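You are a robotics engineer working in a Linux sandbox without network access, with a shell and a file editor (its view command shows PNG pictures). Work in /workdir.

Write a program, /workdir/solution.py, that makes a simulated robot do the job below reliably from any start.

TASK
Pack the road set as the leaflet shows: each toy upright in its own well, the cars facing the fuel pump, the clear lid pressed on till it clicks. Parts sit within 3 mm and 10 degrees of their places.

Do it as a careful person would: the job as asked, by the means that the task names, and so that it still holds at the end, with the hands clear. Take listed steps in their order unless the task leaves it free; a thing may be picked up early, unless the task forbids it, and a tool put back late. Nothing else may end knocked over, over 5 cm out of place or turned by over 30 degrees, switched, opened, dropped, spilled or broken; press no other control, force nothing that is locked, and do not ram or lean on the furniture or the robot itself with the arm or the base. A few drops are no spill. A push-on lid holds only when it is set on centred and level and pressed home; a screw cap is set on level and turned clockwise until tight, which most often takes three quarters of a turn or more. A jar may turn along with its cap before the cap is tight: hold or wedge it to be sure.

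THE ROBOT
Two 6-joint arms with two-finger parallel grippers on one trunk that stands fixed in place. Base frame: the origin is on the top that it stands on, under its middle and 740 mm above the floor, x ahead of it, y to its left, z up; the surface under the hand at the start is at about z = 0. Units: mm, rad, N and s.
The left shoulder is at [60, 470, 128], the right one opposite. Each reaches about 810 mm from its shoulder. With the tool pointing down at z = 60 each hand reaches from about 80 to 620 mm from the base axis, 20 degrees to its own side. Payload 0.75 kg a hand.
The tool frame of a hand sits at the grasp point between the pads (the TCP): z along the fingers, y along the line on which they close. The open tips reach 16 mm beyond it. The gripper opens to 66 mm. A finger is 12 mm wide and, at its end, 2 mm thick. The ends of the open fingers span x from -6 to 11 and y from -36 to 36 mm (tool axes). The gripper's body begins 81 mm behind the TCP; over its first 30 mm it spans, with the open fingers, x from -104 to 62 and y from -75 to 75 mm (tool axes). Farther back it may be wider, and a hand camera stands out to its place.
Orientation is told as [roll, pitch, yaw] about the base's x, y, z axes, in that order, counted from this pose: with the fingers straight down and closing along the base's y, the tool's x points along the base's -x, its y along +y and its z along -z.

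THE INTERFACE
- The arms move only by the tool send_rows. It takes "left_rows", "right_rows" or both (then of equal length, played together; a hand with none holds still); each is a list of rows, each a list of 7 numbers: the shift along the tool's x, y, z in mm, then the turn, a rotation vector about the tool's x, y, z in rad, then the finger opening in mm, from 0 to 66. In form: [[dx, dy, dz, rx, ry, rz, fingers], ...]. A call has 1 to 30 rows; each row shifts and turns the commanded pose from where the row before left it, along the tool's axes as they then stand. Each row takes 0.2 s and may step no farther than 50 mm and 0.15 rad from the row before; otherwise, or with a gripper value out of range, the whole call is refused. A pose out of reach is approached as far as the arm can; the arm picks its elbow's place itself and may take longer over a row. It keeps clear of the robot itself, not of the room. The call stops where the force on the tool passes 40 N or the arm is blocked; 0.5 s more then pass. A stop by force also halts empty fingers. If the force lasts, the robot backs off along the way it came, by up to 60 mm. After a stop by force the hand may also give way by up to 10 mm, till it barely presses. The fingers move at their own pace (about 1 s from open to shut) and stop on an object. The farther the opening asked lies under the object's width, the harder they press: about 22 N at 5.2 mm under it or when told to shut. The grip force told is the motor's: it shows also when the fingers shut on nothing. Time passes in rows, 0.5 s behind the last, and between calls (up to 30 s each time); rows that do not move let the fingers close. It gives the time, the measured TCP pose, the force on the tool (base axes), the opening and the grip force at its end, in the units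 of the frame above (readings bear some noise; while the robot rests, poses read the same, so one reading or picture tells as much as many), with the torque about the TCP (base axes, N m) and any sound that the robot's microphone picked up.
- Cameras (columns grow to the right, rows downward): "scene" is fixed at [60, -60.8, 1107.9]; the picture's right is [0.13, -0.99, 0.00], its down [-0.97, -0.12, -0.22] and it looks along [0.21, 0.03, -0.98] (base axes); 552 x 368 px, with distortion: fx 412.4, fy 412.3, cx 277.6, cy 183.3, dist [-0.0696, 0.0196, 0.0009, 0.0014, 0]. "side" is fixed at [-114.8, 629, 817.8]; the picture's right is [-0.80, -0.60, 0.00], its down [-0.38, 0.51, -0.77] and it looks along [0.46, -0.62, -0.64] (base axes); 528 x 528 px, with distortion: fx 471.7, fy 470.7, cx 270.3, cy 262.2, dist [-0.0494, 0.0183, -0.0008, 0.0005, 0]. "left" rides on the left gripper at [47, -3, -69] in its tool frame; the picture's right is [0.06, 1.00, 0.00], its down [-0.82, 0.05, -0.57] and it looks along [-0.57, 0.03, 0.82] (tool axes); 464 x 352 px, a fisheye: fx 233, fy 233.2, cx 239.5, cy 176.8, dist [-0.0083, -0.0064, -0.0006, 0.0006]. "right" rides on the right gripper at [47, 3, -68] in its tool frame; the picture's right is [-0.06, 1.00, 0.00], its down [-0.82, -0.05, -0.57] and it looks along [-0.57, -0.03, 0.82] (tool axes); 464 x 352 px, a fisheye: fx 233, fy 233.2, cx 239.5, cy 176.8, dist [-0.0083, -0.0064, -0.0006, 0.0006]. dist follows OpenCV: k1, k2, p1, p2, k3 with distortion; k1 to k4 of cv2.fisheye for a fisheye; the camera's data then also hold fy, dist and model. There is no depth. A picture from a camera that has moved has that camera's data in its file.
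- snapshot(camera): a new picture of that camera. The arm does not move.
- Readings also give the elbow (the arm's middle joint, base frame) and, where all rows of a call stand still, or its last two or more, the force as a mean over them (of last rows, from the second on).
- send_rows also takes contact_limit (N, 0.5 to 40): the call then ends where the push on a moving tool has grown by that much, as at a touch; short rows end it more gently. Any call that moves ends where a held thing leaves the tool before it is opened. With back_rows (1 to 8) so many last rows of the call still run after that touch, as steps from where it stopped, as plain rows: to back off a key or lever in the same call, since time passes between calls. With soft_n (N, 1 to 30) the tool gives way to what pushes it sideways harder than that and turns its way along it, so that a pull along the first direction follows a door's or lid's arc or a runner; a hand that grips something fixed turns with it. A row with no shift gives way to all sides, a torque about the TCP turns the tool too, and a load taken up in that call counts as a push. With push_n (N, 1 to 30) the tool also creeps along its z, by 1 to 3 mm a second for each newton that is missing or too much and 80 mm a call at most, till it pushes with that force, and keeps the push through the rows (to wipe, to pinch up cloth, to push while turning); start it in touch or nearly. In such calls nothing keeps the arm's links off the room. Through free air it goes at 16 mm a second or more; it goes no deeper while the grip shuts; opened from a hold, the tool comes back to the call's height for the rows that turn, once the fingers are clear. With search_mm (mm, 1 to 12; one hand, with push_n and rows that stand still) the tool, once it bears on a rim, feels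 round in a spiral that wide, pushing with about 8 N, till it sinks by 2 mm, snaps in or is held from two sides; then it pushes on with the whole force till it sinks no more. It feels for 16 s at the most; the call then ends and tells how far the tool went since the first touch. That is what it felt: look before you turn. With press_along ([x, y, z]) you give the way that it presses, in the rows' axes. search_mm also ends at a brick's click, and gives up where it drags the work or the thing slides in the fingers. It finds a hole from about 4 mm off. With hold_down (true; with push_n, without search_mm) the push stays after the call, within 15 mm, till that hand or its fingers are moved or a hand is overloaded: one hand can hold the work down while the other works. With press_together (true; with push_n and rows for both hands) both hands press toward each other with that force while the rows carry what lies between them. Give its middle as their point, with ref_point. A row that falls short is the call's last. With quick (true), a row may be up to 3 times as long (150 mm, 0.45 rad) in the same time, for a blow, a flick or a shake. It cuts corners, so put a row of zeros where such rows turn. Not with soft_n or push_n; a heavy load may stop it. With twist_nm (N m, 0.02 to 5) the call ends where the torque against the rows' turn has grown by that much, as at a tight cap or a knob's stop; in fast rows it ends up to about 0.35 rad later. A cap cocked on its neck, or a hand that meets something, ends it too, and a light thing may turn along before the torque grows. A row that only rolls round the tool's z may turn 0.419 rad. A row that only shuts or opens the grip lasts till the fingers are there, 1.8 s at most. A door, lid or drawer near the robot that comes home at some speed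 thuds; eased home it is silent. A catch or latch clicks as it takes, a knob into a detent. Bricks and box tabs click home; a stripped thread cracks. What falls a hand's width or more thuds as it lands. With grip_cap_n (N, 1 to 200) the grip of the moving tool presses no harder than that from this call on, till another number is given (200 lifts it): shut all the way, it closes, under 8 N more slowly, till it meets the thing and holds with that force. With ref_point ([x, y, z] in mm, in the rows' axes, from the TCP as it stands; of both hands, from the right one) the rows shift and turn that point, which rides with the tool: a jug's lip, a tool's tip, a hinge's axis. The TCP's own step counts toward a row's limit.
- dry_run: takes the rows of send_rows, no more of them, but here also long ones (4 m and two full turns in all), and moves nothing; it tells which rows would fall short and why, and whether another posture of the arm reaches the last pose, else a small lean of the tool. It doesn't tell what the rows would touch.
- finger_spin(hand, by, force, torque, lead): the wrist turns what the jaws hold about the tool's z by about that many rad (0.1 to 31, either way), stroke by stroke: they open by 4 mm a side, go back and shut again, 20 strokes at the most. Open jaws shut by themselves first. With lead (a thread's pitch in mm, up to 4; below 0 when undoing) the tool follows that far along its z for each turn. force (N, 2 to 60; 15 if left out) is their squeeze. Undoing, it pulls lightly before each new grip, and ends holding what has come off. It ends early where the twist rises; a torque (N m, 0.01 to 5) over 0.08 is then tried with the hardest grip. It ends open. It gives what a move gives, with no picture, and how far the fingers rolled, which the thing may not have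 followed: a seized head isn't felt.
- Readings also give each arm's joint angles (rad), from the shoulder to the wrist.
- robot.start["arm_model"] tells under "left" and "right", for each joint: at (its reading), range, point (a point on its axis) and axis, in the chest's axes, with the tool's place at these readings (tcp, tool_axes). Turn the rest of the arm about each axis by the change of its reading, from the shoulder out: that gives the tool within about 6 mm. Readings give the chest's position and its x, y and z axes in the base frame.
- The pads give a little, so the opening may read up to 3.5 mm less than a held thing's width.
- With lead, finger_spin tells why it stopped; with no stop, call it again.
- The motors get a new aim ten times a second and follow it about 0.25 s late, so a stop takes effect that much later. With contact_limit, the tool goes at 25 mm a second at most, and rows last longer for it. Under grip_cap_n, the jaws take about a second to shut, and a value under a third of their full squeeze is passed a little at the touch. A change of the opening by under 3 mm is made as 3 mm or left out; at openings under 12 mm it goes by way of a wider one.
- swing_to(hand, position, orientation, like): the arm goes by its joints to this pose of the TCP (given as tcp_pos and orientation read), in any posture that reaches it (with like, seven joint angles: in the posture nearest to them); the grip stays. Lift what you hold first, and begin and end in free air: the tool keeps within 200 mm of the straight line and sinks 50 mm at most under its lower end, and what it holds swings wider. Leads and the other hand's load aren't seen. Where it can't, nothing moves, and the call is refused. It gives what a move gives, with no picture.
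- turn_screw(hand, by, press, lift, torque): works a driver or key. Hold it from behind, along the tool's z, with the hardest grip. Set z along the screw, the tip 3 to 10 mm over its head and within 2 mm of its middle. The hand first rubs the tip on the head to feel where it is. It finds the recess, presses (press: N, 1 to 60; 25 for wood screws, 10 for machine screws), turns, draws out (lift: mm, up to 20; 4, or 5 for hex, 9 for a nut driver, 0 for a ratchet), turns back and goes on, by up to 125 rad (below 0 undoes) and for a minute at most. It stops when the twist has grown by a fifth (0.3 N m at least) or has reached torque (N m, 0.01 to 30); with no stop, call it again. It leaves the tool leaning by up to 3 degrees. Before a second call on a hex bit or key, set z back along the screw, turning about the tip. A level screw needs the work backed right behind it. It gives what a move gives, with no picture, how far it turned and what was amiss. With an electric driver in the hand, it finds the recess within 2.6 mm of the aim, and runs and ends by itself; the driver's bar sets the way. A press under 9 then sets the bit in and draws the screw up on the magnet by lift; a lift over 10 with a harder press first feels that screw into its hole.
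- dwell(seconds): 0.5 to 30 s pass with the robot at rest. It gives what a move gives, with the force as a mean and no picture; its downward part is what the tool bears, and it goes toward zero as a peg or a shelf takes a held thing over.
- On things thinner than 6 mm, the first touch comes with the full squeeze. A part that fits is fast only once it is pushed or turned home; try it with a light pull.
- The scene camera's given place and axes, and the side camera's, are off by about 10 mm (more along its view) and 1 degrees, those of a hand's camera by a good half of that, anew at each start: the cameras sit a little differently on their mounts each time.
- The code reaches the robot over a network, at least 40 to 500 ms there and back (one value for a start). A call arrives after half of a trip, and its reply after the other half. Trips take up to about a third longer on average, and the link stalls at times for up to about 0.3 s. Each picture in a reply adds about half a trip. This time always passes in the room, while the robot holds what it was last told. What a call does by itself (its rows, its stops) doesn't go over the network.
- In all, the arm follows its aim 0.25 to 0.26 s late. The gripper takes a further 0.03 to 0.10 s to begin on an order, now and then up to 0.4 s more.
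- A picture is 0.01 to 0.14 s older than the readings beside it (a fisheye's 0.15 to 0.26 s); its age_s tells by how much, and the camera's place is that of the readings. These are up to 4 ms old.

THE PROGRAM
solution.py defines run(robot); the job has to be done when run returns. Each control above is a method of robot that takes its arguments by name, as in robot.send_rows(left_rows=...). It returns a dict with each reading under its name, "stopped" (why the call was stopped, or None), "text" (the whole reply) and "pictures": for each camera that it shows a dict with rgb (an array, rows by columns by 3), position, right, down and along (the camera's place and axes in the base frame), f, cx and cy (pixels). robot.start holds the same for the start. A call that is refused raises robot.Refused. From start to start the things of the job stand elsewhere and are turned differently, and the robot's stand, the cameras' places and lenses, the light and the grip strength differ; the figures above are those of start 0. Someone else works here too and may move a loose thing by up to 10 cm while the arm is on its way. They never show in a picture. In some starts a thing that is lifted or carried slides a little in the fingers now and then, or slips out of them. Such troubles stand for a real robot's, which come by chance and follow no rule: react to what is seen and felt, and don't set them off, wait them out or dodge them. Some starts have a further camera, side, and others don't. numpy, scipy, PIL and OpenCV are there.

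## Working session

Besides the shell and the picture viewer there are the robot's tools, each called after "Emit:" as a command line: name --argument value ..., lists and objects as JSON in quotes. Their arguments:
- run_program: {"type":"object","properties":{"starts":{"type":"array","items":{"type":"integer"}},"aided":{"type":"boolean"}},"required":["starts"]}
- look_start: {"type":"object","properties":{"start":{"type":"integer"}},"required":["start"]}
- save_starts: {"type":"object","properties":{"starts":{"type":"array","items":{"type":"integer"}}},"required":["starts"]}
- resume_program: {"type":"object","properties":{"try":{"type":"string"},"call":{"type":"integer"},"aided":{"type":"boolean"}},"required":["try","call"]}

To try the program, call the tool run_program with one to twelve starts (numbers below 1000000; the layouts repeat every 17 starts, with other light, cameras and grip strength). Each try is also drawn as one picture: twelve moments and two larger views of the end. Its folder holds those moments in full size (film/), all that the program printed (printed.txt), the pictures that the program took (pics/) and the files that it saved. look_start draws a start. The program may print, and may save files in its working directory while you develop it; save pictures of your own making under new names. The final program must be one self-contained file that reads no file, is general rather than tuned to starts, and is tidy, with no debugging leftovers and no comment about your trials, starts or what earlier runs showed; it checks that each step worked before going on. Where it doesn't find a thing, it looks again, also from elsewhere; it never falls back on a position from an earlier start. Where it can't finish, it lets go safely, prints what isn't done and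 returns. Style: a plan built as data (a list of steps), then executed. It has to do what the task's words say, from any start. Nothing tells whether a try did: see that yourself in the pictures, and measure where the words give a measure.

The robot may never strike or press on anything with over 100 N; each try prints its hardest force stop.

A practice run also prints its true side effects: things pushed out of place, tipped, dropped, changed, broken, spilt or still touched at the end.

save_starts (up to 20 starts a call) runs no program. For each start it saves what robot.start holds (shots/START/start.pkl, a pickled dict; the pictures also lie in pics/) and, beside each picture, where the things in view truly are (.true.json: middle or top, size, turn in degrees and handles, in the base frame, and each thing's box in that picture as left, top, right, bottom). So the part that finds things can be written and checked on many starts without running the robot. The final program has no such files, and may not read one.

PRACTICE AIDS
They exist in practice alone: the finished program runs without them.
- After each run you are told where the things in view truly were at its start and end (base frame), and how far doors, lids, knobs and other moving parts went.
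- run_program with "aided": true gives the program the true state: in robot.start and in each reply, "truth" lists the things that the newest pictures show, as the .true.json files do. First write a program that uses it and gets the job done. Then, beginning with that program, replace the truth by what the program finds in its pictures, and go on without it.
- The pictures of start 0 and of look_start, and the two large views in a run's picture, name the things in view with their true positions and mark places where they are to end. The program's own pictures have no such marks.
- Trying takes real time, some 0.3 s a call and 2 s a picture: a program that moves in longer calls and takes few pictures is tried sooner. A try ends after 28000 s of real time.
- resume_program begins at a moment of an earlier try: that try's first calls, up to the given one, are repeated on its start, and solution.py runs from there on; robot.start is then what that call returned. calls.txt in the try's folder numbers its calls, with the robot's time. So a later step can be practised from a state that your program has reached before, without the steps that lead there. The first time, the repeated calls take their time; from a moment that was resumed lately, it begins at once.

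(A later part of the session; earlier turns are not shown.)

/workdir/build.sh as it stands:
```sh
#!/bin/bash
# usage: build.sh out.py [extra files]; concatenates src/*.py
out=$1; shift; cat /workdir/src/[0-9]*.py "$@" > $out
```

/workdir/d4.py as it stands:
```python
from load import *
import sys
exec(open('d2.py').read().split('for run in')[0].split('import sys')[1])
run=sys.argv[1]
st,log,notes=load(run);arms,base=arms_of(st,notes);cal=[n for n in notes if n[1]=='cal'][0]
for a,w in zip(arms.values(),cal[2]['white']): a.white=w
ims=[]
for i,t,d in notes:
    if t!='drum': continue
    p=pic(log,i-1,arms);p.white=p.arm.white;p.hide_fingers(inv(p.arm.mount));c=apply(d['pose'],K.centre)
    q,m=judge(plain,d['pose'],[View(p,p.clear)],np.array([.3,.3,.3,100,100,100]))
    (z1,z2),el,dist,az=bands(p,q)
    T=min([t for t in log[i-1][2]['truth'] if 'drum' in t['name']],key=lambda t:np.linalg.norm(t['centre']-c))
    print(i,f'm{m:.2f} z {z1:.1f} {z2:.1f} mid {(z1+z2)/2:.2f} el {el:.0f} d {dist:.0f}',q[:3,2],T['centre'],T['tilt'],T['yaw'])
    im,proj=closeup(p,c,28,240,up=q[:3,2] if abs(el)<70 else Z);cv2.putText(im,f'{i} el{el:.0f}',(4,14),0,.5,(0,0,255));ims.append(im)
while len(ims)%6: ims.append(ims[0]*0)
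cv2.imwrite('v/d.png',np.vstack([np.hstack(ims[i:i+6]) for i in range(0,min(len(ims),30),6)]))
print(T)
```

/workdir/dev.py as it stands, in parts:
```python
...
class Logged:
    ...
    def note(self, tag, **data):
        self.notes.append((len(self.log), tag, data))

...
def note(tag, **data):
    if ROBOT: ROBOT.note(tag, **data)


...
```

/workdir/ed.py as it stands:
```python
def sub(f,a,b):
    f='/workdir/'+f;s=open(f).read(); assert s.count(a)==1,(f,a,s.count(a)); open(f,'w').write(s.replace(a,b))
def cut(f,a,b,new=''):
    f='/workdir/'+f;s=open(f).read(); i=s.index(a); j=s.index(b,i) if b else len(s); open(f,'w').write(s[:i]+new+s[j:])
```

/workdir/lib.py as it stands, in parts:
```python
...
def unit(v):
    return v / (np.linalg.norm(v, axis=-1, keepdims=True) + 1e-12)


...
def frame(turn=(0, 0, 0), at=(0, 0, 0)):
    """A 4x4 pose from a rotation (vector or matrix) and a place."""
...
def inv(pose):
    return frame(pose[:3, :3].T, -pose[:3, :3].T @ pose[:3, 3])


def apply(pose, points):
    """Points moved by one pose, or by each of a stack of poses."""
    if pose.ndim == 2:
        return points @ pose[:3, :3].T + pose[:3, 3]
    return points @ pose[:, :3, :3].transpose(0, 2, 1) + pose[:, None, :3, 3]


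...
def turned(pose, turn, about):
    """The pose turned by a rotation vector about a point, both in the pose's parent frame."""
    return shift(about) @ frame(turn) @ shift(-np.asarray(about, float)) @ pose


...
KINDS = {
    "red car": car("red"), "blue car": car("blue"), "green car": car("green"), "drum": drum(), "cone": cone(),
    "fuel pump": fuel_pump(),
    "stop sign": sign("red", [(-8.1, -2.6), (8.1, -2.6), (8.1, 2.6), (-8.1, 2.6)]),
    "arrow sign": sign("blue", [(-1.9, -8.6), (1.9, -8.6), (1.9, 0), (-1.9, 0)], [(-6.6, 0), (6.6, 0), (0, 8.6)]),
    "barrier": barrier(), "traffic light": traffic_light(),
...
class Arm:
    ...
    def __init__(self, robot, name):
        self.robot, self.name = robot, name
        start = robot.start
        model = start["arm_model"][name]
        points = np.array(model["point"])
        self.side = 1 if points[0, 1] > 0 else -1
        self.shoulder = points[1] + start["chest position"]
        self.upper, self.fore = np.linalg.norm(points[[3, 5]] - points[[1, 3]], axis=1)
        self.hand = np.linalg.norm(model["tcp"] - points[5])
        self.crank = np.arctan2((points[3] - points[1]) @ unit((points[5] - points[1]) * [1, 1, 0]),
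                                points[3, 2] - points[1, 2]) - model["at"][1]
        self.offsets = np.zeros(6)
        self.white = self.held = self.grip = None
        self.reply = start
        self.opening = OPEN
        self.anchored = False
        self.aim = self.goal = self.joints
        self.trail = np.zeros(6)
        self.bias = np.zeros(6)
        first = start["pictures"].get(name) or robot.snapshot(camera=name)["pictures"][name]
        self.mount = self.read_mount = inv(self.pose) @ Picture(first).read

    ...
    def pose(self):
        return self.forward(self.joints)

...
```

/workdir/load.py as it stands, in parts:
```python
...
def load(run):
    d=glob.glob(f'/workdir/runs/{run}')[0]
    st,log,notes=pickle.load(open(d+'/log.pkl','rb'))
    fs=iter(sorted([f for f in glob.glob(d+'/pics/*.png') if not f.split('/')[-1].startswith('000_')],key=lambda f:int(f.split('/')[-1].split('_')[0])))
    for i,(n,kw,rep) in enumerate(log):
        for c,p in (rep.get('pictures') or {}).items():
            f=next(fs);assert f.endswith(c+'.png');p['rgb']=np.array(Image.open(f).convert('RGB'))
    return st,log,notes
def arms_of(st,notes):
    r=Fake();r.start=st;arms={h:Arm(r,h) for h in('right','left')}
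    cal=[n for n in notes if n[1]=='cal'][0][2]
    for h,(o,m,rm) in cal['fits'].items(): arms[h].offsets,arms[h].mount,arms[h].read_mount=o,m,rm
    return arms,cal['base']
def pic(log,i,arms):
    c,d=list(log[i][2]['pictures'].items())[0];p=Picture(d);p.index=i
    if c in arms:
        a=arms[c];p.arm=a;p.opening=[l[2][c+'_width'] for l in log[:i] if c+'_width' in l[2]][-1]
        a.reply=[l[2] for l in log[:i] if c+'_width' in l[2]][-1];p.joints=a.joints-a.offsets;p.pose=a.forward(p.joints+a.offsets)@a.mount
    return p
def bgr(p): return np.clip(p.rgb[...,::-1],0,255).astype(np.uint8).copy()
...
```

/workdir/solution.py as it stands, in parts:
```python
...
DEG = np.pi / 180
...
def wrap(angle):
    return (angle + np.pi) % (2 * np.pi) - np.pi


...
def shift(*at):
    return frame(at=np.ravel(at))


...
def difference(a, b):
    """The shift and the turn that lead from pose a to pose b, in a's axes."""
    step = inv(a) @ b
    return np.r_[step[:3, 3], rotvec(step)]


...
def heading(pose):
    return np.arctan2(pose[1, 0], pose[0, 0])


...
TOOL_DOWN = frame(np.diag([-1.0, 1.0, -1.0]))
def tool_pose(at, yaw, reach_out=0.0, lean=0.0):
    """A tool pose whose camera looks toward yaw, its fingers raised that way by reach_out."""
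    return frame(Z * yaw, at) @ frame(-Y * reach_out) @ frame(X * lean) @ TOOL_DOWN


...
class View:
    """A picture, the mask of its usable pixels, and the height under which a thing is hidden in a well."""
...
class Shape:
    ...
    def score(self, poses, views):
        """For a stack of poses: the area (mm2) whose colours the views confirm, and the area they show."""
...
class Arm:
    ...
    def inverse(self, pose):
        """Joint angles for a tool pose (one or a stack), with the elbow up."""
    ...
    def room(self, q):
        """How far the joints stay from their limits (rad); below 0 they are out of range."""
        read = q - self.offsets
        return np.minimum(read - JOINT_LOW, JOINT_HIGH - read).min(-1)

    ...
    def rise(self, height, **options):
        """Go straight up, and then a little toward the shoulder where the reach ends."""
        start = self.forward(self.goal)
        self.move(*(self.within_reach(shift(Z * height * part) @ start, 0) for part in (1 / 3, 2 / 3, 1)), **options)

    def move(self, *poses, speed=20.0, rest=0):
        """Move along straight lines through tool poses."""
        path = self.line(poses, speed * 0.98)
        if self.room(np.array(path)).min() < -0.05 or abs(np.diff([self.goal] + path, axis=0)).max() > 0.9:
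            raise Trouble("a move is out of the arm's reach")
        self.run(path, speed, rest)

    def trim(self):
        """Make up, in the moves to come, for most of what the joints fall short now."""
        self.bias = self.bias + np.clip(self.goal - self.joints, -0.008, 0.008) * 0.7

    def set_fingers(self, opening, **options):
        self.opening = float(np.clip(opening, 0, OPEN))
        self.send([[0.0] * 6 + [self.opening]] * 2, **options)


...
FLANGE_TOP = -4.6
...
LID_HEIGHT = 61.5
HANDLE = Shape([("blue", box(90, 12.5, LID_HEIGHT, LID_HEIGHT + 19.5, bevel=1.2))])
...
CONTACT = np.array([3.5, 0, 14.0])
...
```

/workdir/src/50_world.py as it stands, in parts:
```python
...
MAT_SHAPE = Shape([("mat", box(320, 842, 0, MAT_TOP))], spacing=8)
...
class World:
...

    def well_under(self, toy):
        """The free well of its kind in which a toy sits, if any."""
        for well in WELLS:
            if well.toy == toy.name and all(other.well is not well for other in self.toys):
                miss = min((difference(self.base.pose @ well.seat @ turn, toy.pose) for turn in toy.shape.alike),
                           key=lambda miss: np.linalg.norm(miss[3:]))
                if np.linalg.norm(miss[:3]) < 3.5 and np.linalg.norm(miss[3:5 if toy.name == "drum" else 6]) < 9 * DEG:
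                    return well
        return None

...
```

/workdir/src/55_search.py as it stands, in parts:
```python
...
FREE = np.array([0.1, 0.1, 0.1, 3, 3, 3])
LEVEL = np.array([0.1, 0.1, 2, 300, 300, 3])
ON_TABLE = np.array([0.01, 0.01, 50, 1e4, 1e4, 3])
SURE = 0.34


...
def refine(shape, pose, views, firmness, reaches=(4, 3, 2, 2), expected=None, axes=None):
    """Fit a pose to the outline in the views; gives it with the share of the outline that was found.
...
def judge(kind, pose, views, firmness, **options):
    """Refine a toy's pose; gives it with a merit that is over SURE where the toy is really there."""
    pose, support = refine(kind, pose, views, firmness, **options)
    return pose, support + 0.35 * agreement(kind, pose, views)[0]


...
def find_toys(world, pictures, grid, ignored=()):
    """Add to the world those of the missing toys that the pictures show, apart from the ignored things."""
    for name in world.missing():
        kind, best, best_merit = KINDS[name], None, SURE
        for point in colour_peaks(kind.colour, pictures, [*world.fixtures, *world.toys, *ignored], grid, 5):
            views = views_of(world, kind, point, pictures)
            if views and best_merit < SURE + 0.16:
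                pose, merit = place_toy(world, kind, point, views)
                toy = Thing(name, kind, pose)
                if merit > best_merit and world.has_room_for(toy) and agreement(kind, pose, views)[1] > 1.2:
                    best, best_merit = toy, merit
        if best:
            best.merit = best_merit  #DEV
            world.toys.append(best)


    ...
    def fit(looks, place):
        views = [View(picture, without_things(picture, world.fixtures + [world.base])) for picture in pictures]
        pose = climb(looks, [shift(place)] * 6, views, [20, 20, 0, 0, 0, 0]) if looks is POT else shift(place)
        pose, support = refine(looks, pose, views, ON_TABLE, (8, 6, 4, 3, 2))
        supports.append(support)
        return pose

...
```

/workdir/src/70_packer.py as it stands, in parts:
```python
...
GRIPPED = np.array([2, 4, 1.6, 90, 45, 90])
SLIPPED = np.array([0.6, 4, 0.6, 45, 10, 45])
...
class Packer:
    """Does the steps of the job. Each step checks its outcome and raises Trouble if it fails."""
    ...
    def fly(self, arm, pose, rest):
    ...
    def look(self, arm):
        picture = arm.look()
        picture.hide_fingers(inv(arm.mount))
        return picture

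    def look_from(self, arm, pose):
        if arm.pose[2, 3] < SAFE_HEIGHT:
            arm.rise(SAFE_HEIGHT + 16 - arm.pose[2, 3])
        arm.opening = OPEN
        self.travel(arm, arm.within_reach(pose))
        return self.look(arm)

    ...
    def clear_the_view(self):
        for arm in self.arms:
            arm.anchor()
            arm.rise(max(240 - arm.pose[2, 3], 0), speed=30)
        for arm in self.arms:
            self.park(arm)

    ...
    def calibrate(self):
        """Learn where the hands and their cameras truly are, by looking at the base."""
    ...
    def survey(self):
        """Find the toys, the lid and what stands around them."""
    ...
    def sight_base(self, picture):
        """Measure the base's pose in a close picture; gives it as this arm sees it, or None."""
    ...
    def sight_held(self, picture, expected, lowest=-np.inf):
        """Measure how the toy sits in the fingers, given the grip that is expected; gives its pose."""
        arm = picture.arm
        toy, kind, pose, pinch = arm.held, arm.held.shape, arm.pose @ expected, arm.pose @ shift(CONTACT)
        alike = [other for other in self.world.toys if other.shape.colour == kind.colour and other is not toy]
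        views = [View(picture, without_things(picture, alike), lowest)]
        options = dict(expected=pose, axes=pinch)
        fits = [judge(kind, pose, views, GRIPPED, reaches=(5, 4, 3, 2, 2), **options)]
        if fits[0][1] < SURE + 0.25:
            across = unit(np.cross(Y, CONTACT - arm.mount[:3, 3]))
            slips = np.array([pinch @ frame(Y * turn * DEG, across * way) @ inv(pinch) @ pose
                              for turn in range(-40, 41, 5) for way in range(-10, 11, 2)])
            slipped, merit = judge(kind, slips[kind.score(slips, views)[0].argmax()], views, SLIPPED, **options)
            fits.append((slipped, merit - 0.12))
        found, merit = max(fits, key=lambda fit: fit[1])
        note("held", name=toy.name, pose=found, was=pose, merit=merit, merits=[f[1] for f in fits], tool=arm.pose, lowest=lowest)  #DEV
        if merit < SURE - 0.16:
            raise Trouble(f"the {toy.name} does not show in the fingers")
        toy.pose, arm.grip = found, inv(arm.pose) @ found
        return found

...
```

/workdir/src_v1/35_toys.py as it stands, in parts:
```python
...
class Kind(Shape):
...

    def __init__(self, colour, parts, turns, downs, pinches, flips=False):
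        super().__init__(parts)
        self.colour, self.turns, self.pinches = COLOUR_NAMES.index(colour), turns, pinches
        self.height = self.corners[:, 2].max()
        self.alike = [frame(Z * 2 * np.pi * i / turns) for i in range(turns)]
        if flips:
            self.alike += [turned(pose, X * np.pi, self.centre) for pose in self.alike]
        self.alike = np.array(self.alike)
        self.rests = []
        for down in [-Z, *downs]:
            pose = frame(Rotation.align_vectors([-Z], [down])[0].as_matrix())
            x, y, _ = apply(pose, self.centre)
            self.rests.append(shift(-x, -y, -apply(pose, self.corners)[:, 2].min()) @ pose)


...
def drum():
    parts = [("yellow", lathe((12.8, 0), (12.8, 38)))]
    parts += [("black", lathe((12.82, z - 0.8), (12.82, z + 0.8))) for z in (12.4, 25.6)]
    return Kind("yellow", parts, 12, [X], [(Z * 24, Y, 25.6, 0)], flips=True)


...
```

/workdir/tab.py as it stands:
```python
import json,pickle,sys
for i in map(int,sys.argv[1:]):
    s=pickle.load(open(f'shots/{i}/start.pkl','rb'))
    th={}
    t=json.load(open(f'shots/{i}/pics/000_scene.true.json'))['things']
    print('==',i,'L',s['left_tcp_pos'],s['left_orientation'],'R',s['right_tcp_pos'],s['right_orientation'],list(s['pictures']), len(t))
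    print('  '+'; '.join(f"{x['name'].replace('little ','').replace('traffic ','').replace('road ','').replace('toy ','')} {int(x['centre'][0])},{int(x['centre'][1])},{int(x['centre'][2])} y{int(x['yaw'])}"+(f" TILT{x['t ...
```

View /workdir/v/d.png

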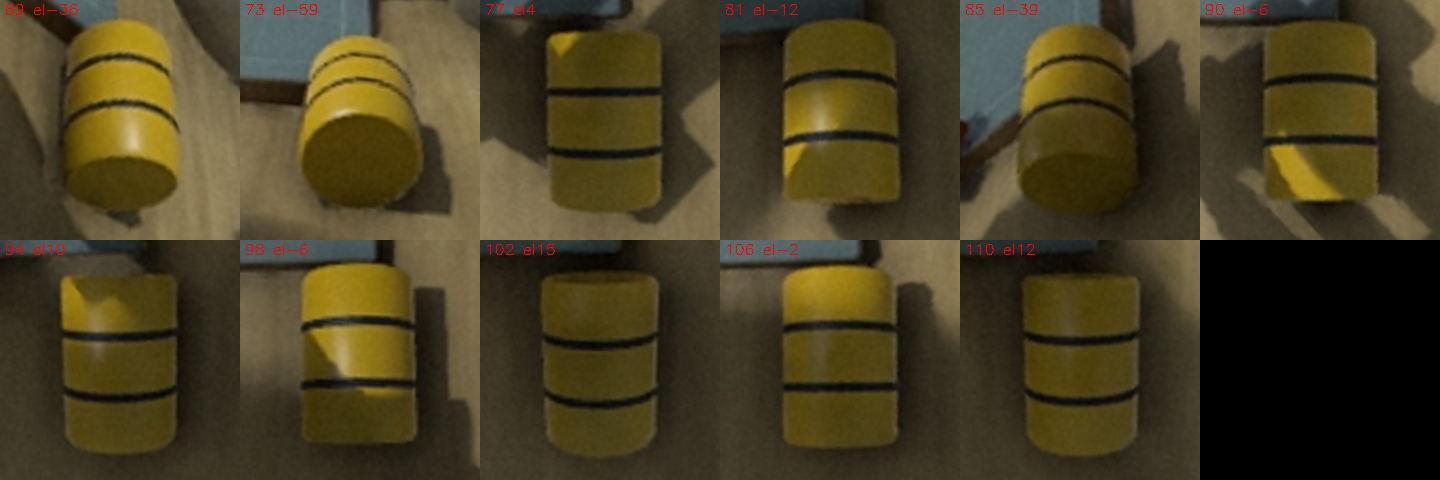

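```bash
cd /workdir && OMP_NUM_THREADS=1 python d4.py '010_start10'; cat runs/010_start3/printed.txt | head; python tab.py 3 | grep -i drum;  python tab.py 10 | grep -i drum; python tab.py 4 | grep -i drum; python tab.py 1 | grep -i drum; python tab.py 12 | grep -i drum
```

```text
69 m0.93 z 17.5 24.0 mid 20.78 el 84 d 144 [-0.  0.  1.] [344.0, -389.0, 28.0] 0 -164.0
73 m0.65 z 13.4 25.9 mid 19.65 el 76 d 141 [-0. -0.  1.] [344.0, -389.0, 28.0] 0 -164.0
77 m0.51 z 11.3 24.8 mid 18.05 el 29 d 154 [0.01 0.   1.  ] [344.0, -389.0, 28.0] 0 -164.0
81 m0.91 z 17.4 29.3 mid 23.38 el 85 d 142 [-0.  0.  1.] [344.0, -389.0, 28.0] 0 -164.0
85 m0.69 z 13.1 25.8 mid 19.45 el 76 d 141 [-0. -0.  1.] [344.0, -389.0, 28.0] 0 -164.0
89 m0.95 z 17.5 22.4 mid 19.92 el 84 d 142 [-0.  0.  1.] [344.0, -389.0, 28.0] 0 -164.0
93 m0.68 z 13.3 25.6 mid 19.46 el 76 d 140 [-0. -0.  1.] [344.0, -389.0, 28.0] 0 -164.0
97 m0.77 z 11.7 25.0 mid 18.37 el 30 d 153 [-0.01  0.    1.  ] [344.0, -389.0, 28.0] 0 -164.0
101 m0.82 z 13.7 23.1 mid 18.39 el 84 d 142 [-0.  0.  1.] [344.0, -389.0, 28.0] 0 -164.0
105 m0.71 z 13.4 26.7 mid 20.08 el 76 d 142 [ 0.   -0.01  1.  ] [344.0, -389.0, 28.0] 0 -164.0
109 m0.83 z 11.7 24.9 mid 18.26 el 30 d 153 [-0.01  0.    1.  ] [344.0, -389.0, 28.0] 0 -164.0
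113 m0.79 z 11.3 28.8 mid 20.06 el 84 d 143 [-0.  0.  1.] [344.0, -389.0, 28.0] 0 -164.0
117 m0.68 z 15.3 20.0 mid 17.67 el 76 d 146 [ 0.01 -0.    1.  ] [344.0, -389.0, 28.0] 0 -164.0
122 m0.83 z 12.6 21.6 mid 17.11 el 83 d 142 [-0.  0.  1.] [344.0, -389.0, 28.0] 0 -164.0
126 m0.60 z 11.2 24.4 mid 17.81 el 76 d 142 [0. 0. 1.] [344.0, -389.0, 28.0] 0 -164.0
130 m0.53 z 11.6 25.1 mid 18.35 el 30 d 153 [-0.  0.  1.] [344.0, -389.0, 28.0] 0 -164.0
134 m0.90 z 10.0 24.1 mid 17.03 el 83 d 144 [-0.  0.  1.] [344.0, -389.0, 28.0] 0 -164.0
138 m0.61 z 14.8 20.0 mid 17.41 el 76 d 146 [-0.    0.01  1.  ] [344.0, -389.0, 28.0] 0 -164.0
142 m0.88 z 13.2 27.5 mid 20.38 el 84 d 144 [-0.  0.  1.] [344.0, -389.0, 28.0] 0 -164.0
146 m0.60 z 9.1 24.1 mid 16.63 el 76 d 142 [-0.  0.  1.] [344.0, -389.0, 28.0] 0 -164.0
150 m0.63 z 12.4 25.5 mid 18.96 el 1 d 124 [ 0.09  1.   -0.  ] [398.0, -469.0, 13.0] 90 -4.0
154 m0.75 z 12.4 25.6 mid 18.99 el -0 d 125 [ 0.09  1.   -0.  ] [398.0, -469.0, 13.0] 90 -4.0
158 m0.72 z 12.7 25.8 mid 19.25 el -10 d 120 [ 0.09  1.   -0.  ] [398.0, -469.0, 13.0] 90 -4.0
162 m0.74 z 12.9 26.3 mid 19.63 el -40 d 131 [0.09 1.   0.01] [398.0, -469.0, 13.0] 90 -4.0
166 m0.67 z 12.1 25.4 mid 18.73 el 6 d 126 [ 0.08  1.   -0.  ] [398.0, -469.0, 13.0] 90 -4.0
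170 m0.68 z 12.6 25.8 mid 19.20 el -15 d 120 [ 0.09  1.   -0.  ] [398.0, -469.0, 13.0] 90 -4.0
174 m0.58 z 14.5 27.1 mid 20.78 el -60 d 119 [0.08 1.   0.  ] [398.0, -469.0, 13.0] 90 -4.0
178 m0.65 z 12.3 25.5 mid 18.90 el 4 d 126 [0.09 1.   0.  ] [398.0, -469.0, 13.0] 90 -4.0
182 m0.67 z 12.3 25.6 mid 18.93 el -11 d 122 [ 0.09  1.   -0.  ] [398.0, -469.0, 13.0] 90 -4.0
186 m0.59 z 13.2 26.5 mid 19.85 el -36 d 132 [0.09 1.   0.  ] [398.0, -469.0, 13.0] 90 -4.0
191 m0.77 z 12.6 25.8 mid 19.20 el -7 d 122 [ 0.09  1.   -0.  ] [398.0, -469.0, 13.0] 90 -4.0
195 m0.69 z 12.4 25.7 mid 19.04 el 10 d 128 [0.09 1.   0.  ] [398.0, -469.0, 13.0] 90 -4.0
199 m0.72 z 12.6 25.8 mid 19.21 el -7 d 123 [0.09 1.   0.  ] [398.0, -469.0, 13.0] 90 -4.0
203 m0.67 z 12.1 25.3 mid 18.71 el 14 d 130 [0.09 1.   0.  ] [398.0, -469.0, 13.0] 90 -4.0
207 m0.68 z 12.5 25.7 mid 19.12 el -3 d 124 [0.09 1.   0.  ] [398.0, -469.0, 13.0] 90 -4.0
211 m0.71 z 12.1 25.1 mid 18.59 el 10 d 127 [ 0.09  1.   -0.  ] [398.0, -469.0, 13.0] 90 -4.0
215 m0.71 z 11.5 24.6 mid 18.04 el 34 d 153 [ 0.09  1.   -0.01] [398.0, -469.0, 13.0] 90 -4.0
{'name': 'toy drum', 'centre': [398.0, -469.0, 13.0], 'size': [26.0, 26.0, 38.0], 'yaw': -4.0, 'tilt': 90, 'foot_top_z': [-3.0, 28.0]}
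  set base 354,20,20 y-90; cone 473,-164,31 y-140; cone 454,-248,31 y-93; cone 420,-425,31 y152; cone 387,-358,31 y16; stop sign 394,-166,37 y-57; arrow sign 413,-286,37 y-12; barrier 459,-209,28 y-179; drum 532,-248,13 y-90 TILT90 [26.0, 26.0, 38.0]; barrier 304,-295,28 y-84; drum 494,-454,13 y0 TILT90 [26.0, 26.0, 38.0]; light 496,-325,39 y129; red car 209,-113,24 y-37; blue car 122,-44,15 y-154; green car 205,-34,24 y159; fuel pump 127,-186,11 y13 TILT93 [24.0, 18.0, 55.0]
  set base 385,29,20 y-103; cone 353,-176,31 y113; cone 497,-408,31 y2; cone 478,-313,31 y-124; cone 430,-329,31 y-32; stop sign 396,-204,37 y0; arrow sign 305,-320,37 y-158; barrier 304,-200,28 y-96; drum 398,-469,13 y-4 TILT90 [26.0, 26.0, 38.0]; barrier 424,-259,28 y-114; drum 344,-389,28 y-164; light 470,-256,39 y45; red car 209,-95,24 y-148; blue car 197,115,24 y60; green car 81,-138,15 y-1; fuel pump 269,-403,37 y-99
  set base 354,20,20 y-90; cone 408,-190,31 y-7; cone 406,-317,31 y-19; cone 382,-378,31 y-112; cone 466,-341,31 y118; stop sign 487,80,37 y63; arrow sign 472,-265,37 y-178; barrier 343,-209,28 y-78; drum 506,-466,13 y12 TILT90 [26.0, 26.0, 38.0]; barrier 304,-295,28 y-84; drum 382,-269,28 y-58; light 414,-424,39 y-122; red car 97,-215,15 y-14; blue car 191,-176,24 y50; green car 122,-19,15 y-97; fuel pump 217,-483,11 y-119 TILT93 [24.0, 18.0, 55.0]
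  set base 354,20,20 y-90; cone 496,-103,31 y-97; cone 328,-360,31 y1; cone 466,-445,27 y-129 TILT21 [26.0, 26.0, 44.0]; cone 454,-384,31 y-75; stop sign 442,-164,37 y-63; arrow sign 423,-316,37 y153; barrier 339,-194,28 y77; drum 300,-458,13 y-5 TILT90 [26.0, 26.0, 38.0]; barrier 304,-295,28 y-84; drum 395,-235,28 y-21; light 357,-322,39 y163; red car 169,-335,21 y-61 TILT20 [58.0, 26.0, 29.0]; blue car 204,-89,24 y-22; green car 186,-34,24 y-5; fuel pump 253,-331,37 y168
  set base 341,16,20 y-90; cone 471,-73,31 y-169; cone 454,-322,31 y151; cone 511,-262,22 y-176 TILT60 [26.0, 26.0, 44.0]; cone 425,-370,31 y-48; stop sign 391,-168,37 y165; arrow sign 458,-425,37 y21; barrier 300,-211,28 y-48; drum 406,-318,28 y-72; barrier 350,-312,28 y-38; drum 330,-464,13 y-179 TILT90 [26.0, 26.0, 38.0]; light 305,-365,39 y129; red car 210,-377,24 y55; blue car 184,-97,24 y101; green car 131,-267,15 y24; fuel pump 295,-481,8 y39 TILT93 [24.0, 18.0, 55.0]
```

View /workdir/v/d.png

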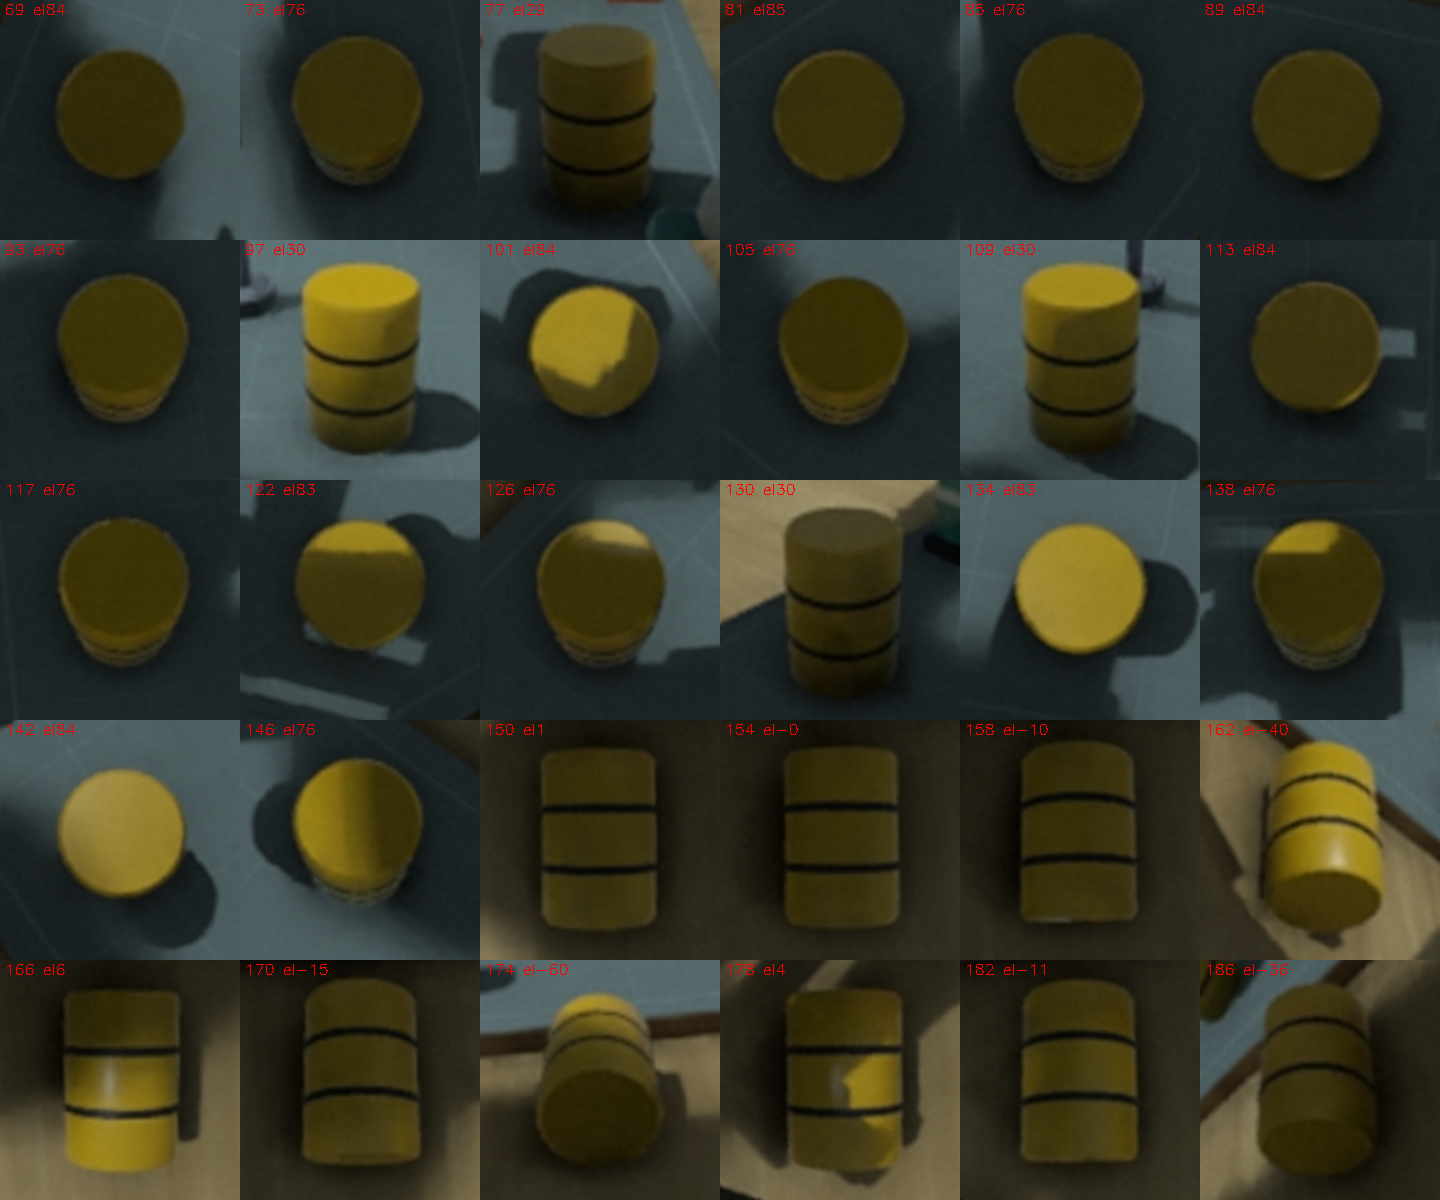

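```bash
cd /workdir && cat > d5.py <<'EOF'
from lib import *
import pickle,glob
np.set_printoptions(suppress=True,linewidth=170,precision=2)
st,log,notes=pickle.load(open('runs/009_start20/log.pkl','rb'))
for i,t,d in notes:
    if t=='plan' and d['name']=='drum': print(i,d['arm'],d['well'],apply(d['source'],Z*19),d['source'][:3,2])
    if t=='released' and d['name']=='drum':
        j=[k for k in range(i,len(log)) if log[k][2].get('truth')][0]
        print(i,[(t['centre'],t['tilt'],t['yaw']) for t in log[j][2]['truth'] if 'drum' in t['name']])
# other lying toys: direction of their tops
for f in sorted(glob.glob('world*.pkl')):
    w=pickle.load(open(f,'rb'))
    try:
        toys=[(t.name,t.pose) for t in w.toys];mat=w.mat.pose
    except Exception as e:
        print(f,type(w));continue
    for n,p in toys:
        if p[2,2]<.9: print(f,n,apply(p,KINDS[n].centre)-mat[:3,3],p[:3,2])
EOF
OMP_NUM_THREADS=1 python d5.py
```

```text
368 right True [ 485.75 -453.81   11.48] [ 0.02 -1.    0.  ]
411 right True [ 280. -220.   28.] [0. 0. 1.]
427 [([532.0, -248.0, 13.0], 90, -90.0), ([354.0, 62.0, 32.0], 0, 33.0)]
428 right True [ 522.44 -247.77   10.94] [-1.   -0.01 -0.  ]
443 [([353.0, -26.0, 32.0], 180, -101.0), ([354.0, 62.0, 32.0], 0, 33.0)]
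world18.pkl <class 'tuple'>
world20.pkl <class 'tuple'>
world21.pkl <class 'tuple'>
world23.pkl <class 'tuple'>
world25.pkl <class 'tuple'>
world26.pkl <class 'tuple'>
world31.pkl <class 'tuple'>
world32.pkl <class 'tuple'>
```

```bash
cd /workdir && cat ed.py
python - <<'EOF'
from ed import *
sub('src/35_toys.py','''pinches, flips=False):''','''pinches):''')
sub('src/35_toys.py','''        self.alike = [frame(Z * 2 * np.pi * i / turns) for i in range(turns)]
        if flips:
            self.alike += [turned(pose, X * np.pi, self.centre) for pose in self.alike]
        self.alike = np.array(self.alike)
''','''        self.alike = np.array([frame(Z * 2 * np.pi * i / turns) for i in range(turns)])
''')
sub('src/35_toys.py',''', flips=True)''',''')''')
sub('src/50_world.py','''    def well_under(self, toy):''','''    def right_way_up(self, toy):
        """The toy's pose. A drum's ends look alike: one that lies beside the mat has tipped off it, top outward."""
        outward = unit((apply(inv(self.mat.pose), toy.centre) / MAT_SHAPE.corners.max(0) * [1, 1, 0]) ** 9)
        if toy.name == "drum" and toy.pose[:3, 2] @ (2 * Z + outward) < 0:
            return turned(toy.pose, toy.pose[:3, 0] * np.pi, toy.centre)
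        return toy.pose

    def well_under(self, toy):''')
sub('src/55_search.py','''            best.merit = best_merit  #DEV
''','''            best.merit = best_merit  #DEV
            best.pose = world.right_way_up(best)
''')
EOF
python -c "
import json
d=json.load(open('shots/0/pics/000_scene.true.json'))
print(type(d), d.keys() if isinstance(d,dict) else '')
for t in (d if isinstance(d,list) else d.get('things',[])):
    if 'toy' not in t['name']: print(t)
"; ls runs; ls runs/006*/ | head -30
```

```text
def sub(f,a,b):
    f='/workdir/'+f;s=open(f).read(); assert s.count(a)==1,(f,a,s.count(a)); open(f,'w').write(s.replace(a,b))
def cut(f,a,b,new=''):
    f='/workdir/'+f;s=open(f).read(); i=s.index(a); j=s.index(b,i) if b else len(s); open(f,'w').write(s[:i]+new+s[j:])
<class 'dict'> dict_keys(['time_s', 'things'])
{'name': 'road set base', 'centre': [355.0, 66.0, 20.0], 'size': [290.0, 180.0, 22.0], 'yaw': -91.0, 'tilt': 0, 'foot_top_z': [9.0, 31.0], 'box': [190, 124, 305, 203]}
{'name': 'traffic cone', 'centre': [481.0, -146.0, 31.0], 'size': [26.0, 26.0, 44.0], 'yaw': -87.0, 'tilt': 0, 'foot_top_z': [9.0, 53.0], 'box': [326, 121, 336, 133]}
{'name': 'traffic cone', 'centre': [485.0, -233.0, 31.0], 'size': [26.0, 26.0, 44.0], 'yaw': -176.0, 'tilt': 0, 'foot_top_z': [9.0, 53.0], 'box': [357, 124, 367, 135]}
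{'name': 'traffic cone', 'centre': [423.0, -286.0, 31.0], 'size': [26.0, 26.0, 44.0], 'yaw': 145.0, 'tilt': 0, 'foot_top_z': [9.0, 53.0], 'box': [373, 148, 386, 161]}
{'name': 'traffic cone', 'centre': [413.0, -354.0, 31.0], 'size': [26.0, 26.0, 44.0], 'yaw': -153.0, 'tilt': 0, 'foot_top_z': [9.0, 53.0], 'box': [398, 155, 410, 167]}
{'name': 'stop sign', 'centre': [480.0, -76.0, 37.0], 'size': [25.0, 23.0, 55.0], 'yaw': 21.0, 'tilt': 0, 'foot_top_z': [9.0, 65.0], 'box': [301, 116, 310, 130]}
{'name': 'arrow sign', 'centre': [393.0, -201.0, 37.0], 'size': [25.0, 23.0, 55.0], 'yaw': 36.0, 'tilt': 0, 'foot_top_z': [9.0, 65.0], 'box': [343, 152, 353, 165]}
{'name': 'road barrier', 'centre': [299.0, -181.0, 28.0], 'size': [52.0, 18.0, 38.0], 'yaw': 173.0, 'tilt': 0, 'foot_top_z': [9.0, 47.0], 'box': [332, 182, 343, 204]}
{'name': 'road barrier', 'centre': [349.0, -374.0, 28.0], 'size': [52.0, 18.0, 38.0], 'yaw': 43.0, 'tilt': 0, 'foot_top_z': [9.0, 47.0], 'box': [401, 172, 421, 193]}
{'name': 'traffic light', 'centre': [357.0, -320.0, 39.0], 'size': [21.0, 21.0, 59.0], 'yaw': 15.0, 'tilt': 0, 'foot_top_z': [9.0, 68.0], 'box': [385, 171, 399, 183]}
{'name': 'little red car', 'centre': [283.0, -271.0, 24.0], 'size': [58.0, 26.0, 29.0], 'yaw': 142.0, 'tilt': 0, 'foot_top_z': [9.0, 38.0], 'box': [360, 193, 381, 214]}
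{'name': 'little blue car', 'centre': [146.0, -253.0, 15.0], 'size': [58.0, 26.0, 29.0], 'yaw': -110.0, 'tilt': 0, 'foot_top_z': [0.0, 29.0], 'box': [347, 246, 371, 262]}
{'name': 'little green car', 'centre': [56.0, -103.0, 15.0], 'size': [58.0, 26.0, 29.0], 'yaw': -176.0, 'tilt': 0, 'foot_top_z': [0.0, 29.0], 'box': [292, 270, 304, 294]}
{'name': 'fuel pump', 'centre': [97.0, 29.0, 28.0], 'size': [24.0, 18.0, 55.0], 'yaw': -136.0, 'tilt': 0, 'foot_top_z': [0.0, 55.0], 'box': [244, 254, 255, 265]}
002_start8
003_start0
004_start1
004_start2
004_start4
004_start7
005_start1
005_start2
005_start5
006_start13
006_start2
006_start5
007_start18
007_start20
007_start21
007_start23
007_start25
007_start26
007_start29
007_start31
007_start32
008_start2
008_start20
008_start5
009_start2
009_start20
009_start5
010_start10
010_start3
runs/006_start13/:
calls.txt
film
film.png
log.pkl
pics
printed.txt
solution.py

runs/006_start2/:
calls.txt
film
film.png
log.pkl
pics
printed.txt
solution.py

runs/006_start5/:
calls.txt
film
film.png
log.pkl
pics
printed.txt
solution.py
```

View /workdir/start0/pics/000_side.png

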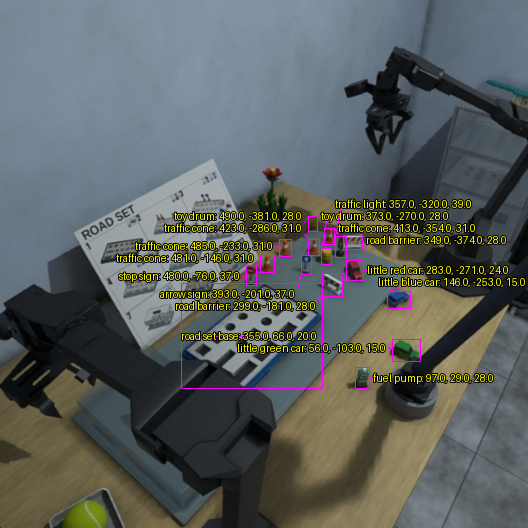

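```bash
cd /workdir && python - <<'EOF'
import json,glob
for s in range(17):
    seen={}
    for f in glob.glob(f'shots/{s}/pics/*.true.json'):
        for t in json.load(open(f))['things']:
            if 'lid' in t['name'] or 'base' in t['name']: seen[t['name']]={k:v for k,v in t.items() if k not in('box','name')}
    print(s,[(k[-4:],v['centre'],v['yaw'],v['tilt']) for k,v in seen.items()])
print(seen)
EOF
cat > l0.py <<'EOF'
from load import *
st,log,notes=load('007_start18');arms,base=arms_of(st,notes)
ims=[]
for i,l in enumerate(log):
    if l[0]=='snapshot' and l[1]['camera']=='left':
        p=pic(log,i,arms);im=bgr(p);cv2.putText(im,str(i),(4,14),0,.5,(0,0,255));ims.append(im)
ims=ims[-6:]
cv2.imwrite('v/l.png',np.vstack([np.hstack(ims[i:i+3]) for i in range(0,6,3)]))
EOF
./build.sh lib.py dev.py; OMP_NUM_THREADS=1 python l0.py
```

```text
0 [('base', [355.0, 66.0, 20.0], -91.0, 0)]
1 [('base', [354.0, 20.0, 20.0], -90.0, 0)]
2 [('base', [354.0, 20.0, 20.0], -90.0, 0)]
3 [('base', [354.0, 20.0, 20.0], -90.0, 0)]
4 [('base', [354.0, 20.0, 20.0], -90.0, 0)]
5 [('base', [354.0, 20.0, 20.0], -90.0, 0)]
6 [('base', [354.0, 20.0, 20.0], -90.0, 0)]
7 [('base', [354.0, 20.0, 20.0], -90.0, 0)]
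8 [('base', [406.0, 43.0, 20.0], 92.0, 0)]
9 [('base', [354.0, -30.0, 20.0], -90.0, 0)]
10 [('base', [385.0, 29.0, 20.0], -103.0, 0)]
11 [('base', [354.0, 20.0, 20.0], -90.0, 0)]
12 [('base', [341.0, 16.0, 20.0], -90.0, 0)]
13 [('base', [358.0, 87.0, 20.0], -9.0, 0)]
14 [('base', [354.0, 20.0, 20.0], -90.0, 0)]
15 [('base', [386.0, 39.0, 20.0], -93.0, 0)]
16 [('base', [354.0, 20.0, 20.0], -90.0, 0)]
{'road set base': {'centre': [354.0, 20.0, 20.0], 'size': [290.0, 180.0, 22.0], 'yaw': -90.0, 'tilt': 0, 'foot_top_z': [9.0, 31.0]}}
```

View /workdir/v/l.png

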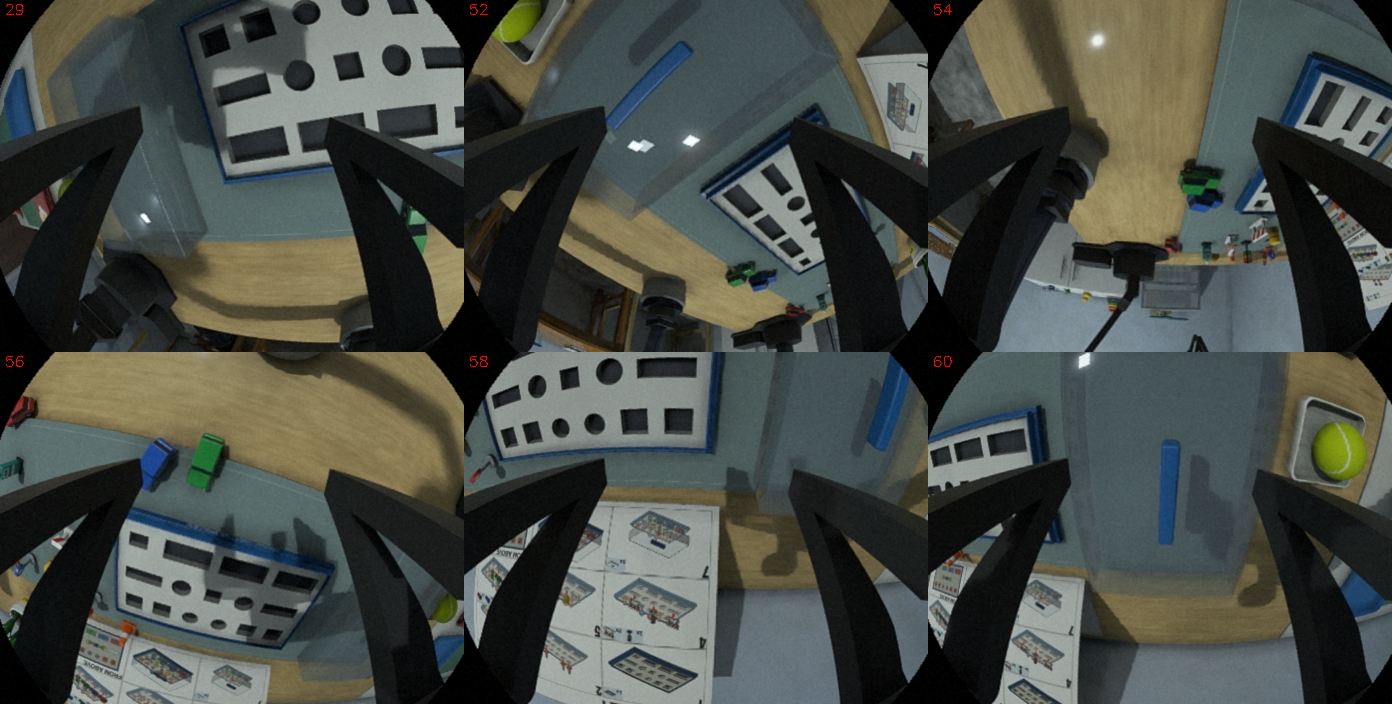

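```bash
cd /workdir && python - <<'EOF'
from ed import *
cut('src/70_packer.py','''        fits = [judge(kind, pose, views, GRIPPED, reaches=(5, 4, 3, 2, 2), **options)]''','''        toy.pose, arm.grip = found, inv(arm.pose) @ found''','''        fits = [(pose, FAINT), judge(kind, pose, views, GRIPPED, reaches=(5, 4, 3, 2, 2), **options)]
        if fits[1][1] < SURE + 0.25:
            across = unit(np.cross(Y, CONTACT - arm.mount[:3, 3]))
            slips = np.array([pinch @ frame(Y * turn * DEG, across * way) @ inv(pinch) @ pose
                              for turn in range(-40, 41, 5) for way in range(-10, 11, 2)])
            slipped, merit = judge(kind, slips[kind.score(slips, views)[0].argmax()], views, SLIPPED, **options)
            if merit > SURE + 0.06:
                fits.append((slipped, merit - 0.12))
        found, merit = max(fits, key=lambda fit: fit[1])
        note("held", name=toy.name, pose=found, was=pose, merit=merit, merits=[f[1] for f in fits[1:]], tool=arm.pose, lowest=lowest)  #DEV
''')
sub('src/55_search.py','SURE = 0.34\n','FAINT, SURE = 0.2, 0.34\n')
EOF
cat > e8.py <<'EOF'


def experiment(robot):
    p = Packer(robot)
    p.clear_the_view(); p.calibrate(); p.survey()
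    world = p.world
    right, arm = p.arms
    lid = world.lid
    def say(tag):
        r = arm.reply
        print(tag, arm.pose[:3, 3], r["left_contact_force"], r["left_width"], r.get("sound"), r["stopped"])
        note("say", text=tag, tool=arm.pose)
    def handle(picture, expected, firm=LEVEL):
        pose, support = refine(HANDLE, expected, [View(picture, picture.clear)], firm, (6, 4, 3, 2, 2))
        print("handle", difference(expected, pose) * [1, 1, 1, 57.3, 57.3, 57.3], round(support, 2))
        note("handle", pose=pose, was=expected)
        return pose
    grasp = shift(Z * (LID_HEIGHT + 5)) @ TOOL_DOWN @ shift(-CONTACT)
    lid.pose = min((lid.pose @ frame(Z * a) for a in (0, np.pi)), key=lambda pose: abs(heading(pose)))
    target = min((world.base.pose @ frame(Z * a, Z * FLANGE_TOP) for a in (0, np.pi)), key=lambda pose: abs(wrap(heading(pose) + 1.2)))
    picture = p.look_from(arm, shift(Z * 50) @ lid.pose @ grasp)
    lid.pose = handle(picture, lid.pose)
    tool = lid.pose @ grasp
    arm.opening = 28
    arm.move(shift(Z * 30) @ tool, shift(Z * 14) @ tool, tool, speed=10, rest=1)
    say("at")
    arm.set_fingers(0)
    say("grip")
    grip = inv(arm.pose) @ lid.pose
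    grip[1, 3] = 0
    arm.held, arm.grip = lid, grip
    handle(p.look(arm), arm.pose @ grip, FREE)
    arm.rise(40, speed=8, rest=2); say("up")
    handle(p.look(arm), arm.pose @ grip, FREE)
    arm.rise(45, speed=12, rest=2); say("up")
    def go(height):
        return shift(Z * height) @ target @ inv(arm.grip)
    arm.move(go(75), speed=20, rest=2); say("over")
    picture = p.look(arm); p.sight_base(picture)
    seen = handle(picture, arm.pose @ grip, FREE)
    arm.move(go(40), go(18), speed=8, rest=2); say("hover")
    picture = p.look(arm); p.sight_base(picture)
    target = min((world.base.pose @ frame(Z * a, Z * FLANGE_TOP) for a in (0, np.pi)), key=lambda pose: abs(wrap(heading(pose) + 1.2)))
    seen = handle(picture, arm.pose @ grip, np.array([.1, .1, 1, 30, 10, 3]))
    print("off", difference(go(18) @ grip, seen) * [1, 1, 1, 57.3, 57.3, 57.3])
    arm.grip = inv(arm.pose) @ seen
    arm.trim()
    side = tool_pose(apply(target, np.array([0., 0, 0])) + [-110, -205, 60], 65 * DEG, 25 * DEG)
    q = right.inverse(side); print("side room", right.room(q))
    p.fly(right, side, 1)
    p.look(right)
    for h in (14, 9, 5, 2):
        arm.move(go(h), speed=2, rest=2); say(f"h{h}")
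        picture = p.look(arm)
        handle(picture, arm.pose @ arm.grip, np.array([.1, .1, 1, 30, 10, 3]))
        p.look(right)
    for force in (6, 12, 20, 30):
        arm.reply = robot.send_rows(left_rows=[[0] * 7] * 10, push_n=force); say(f"push{force}")
        print(arm.reply["text"].split("chest")[-1][-200:] if force == 30 else "", end="")
        picture = p.look(arm)
        handle(picture, arm.pose @ arm.grip, np.array([.1, .1, 1, 30, 10, 3]))
        p.look(right)
    arm.opening = 30
    arm.reply = robot.send_rows(left_rows=[[0] * 6 + [30]] * 3 + [[0, 0, -15, 0, 0, 0, 30]] * 3); say("off")
    p.look(arm); p.look(right)
EOF
./build.sh solution.py dev.py e8.py; python -c "import solution"
```

```text
(no output)
```

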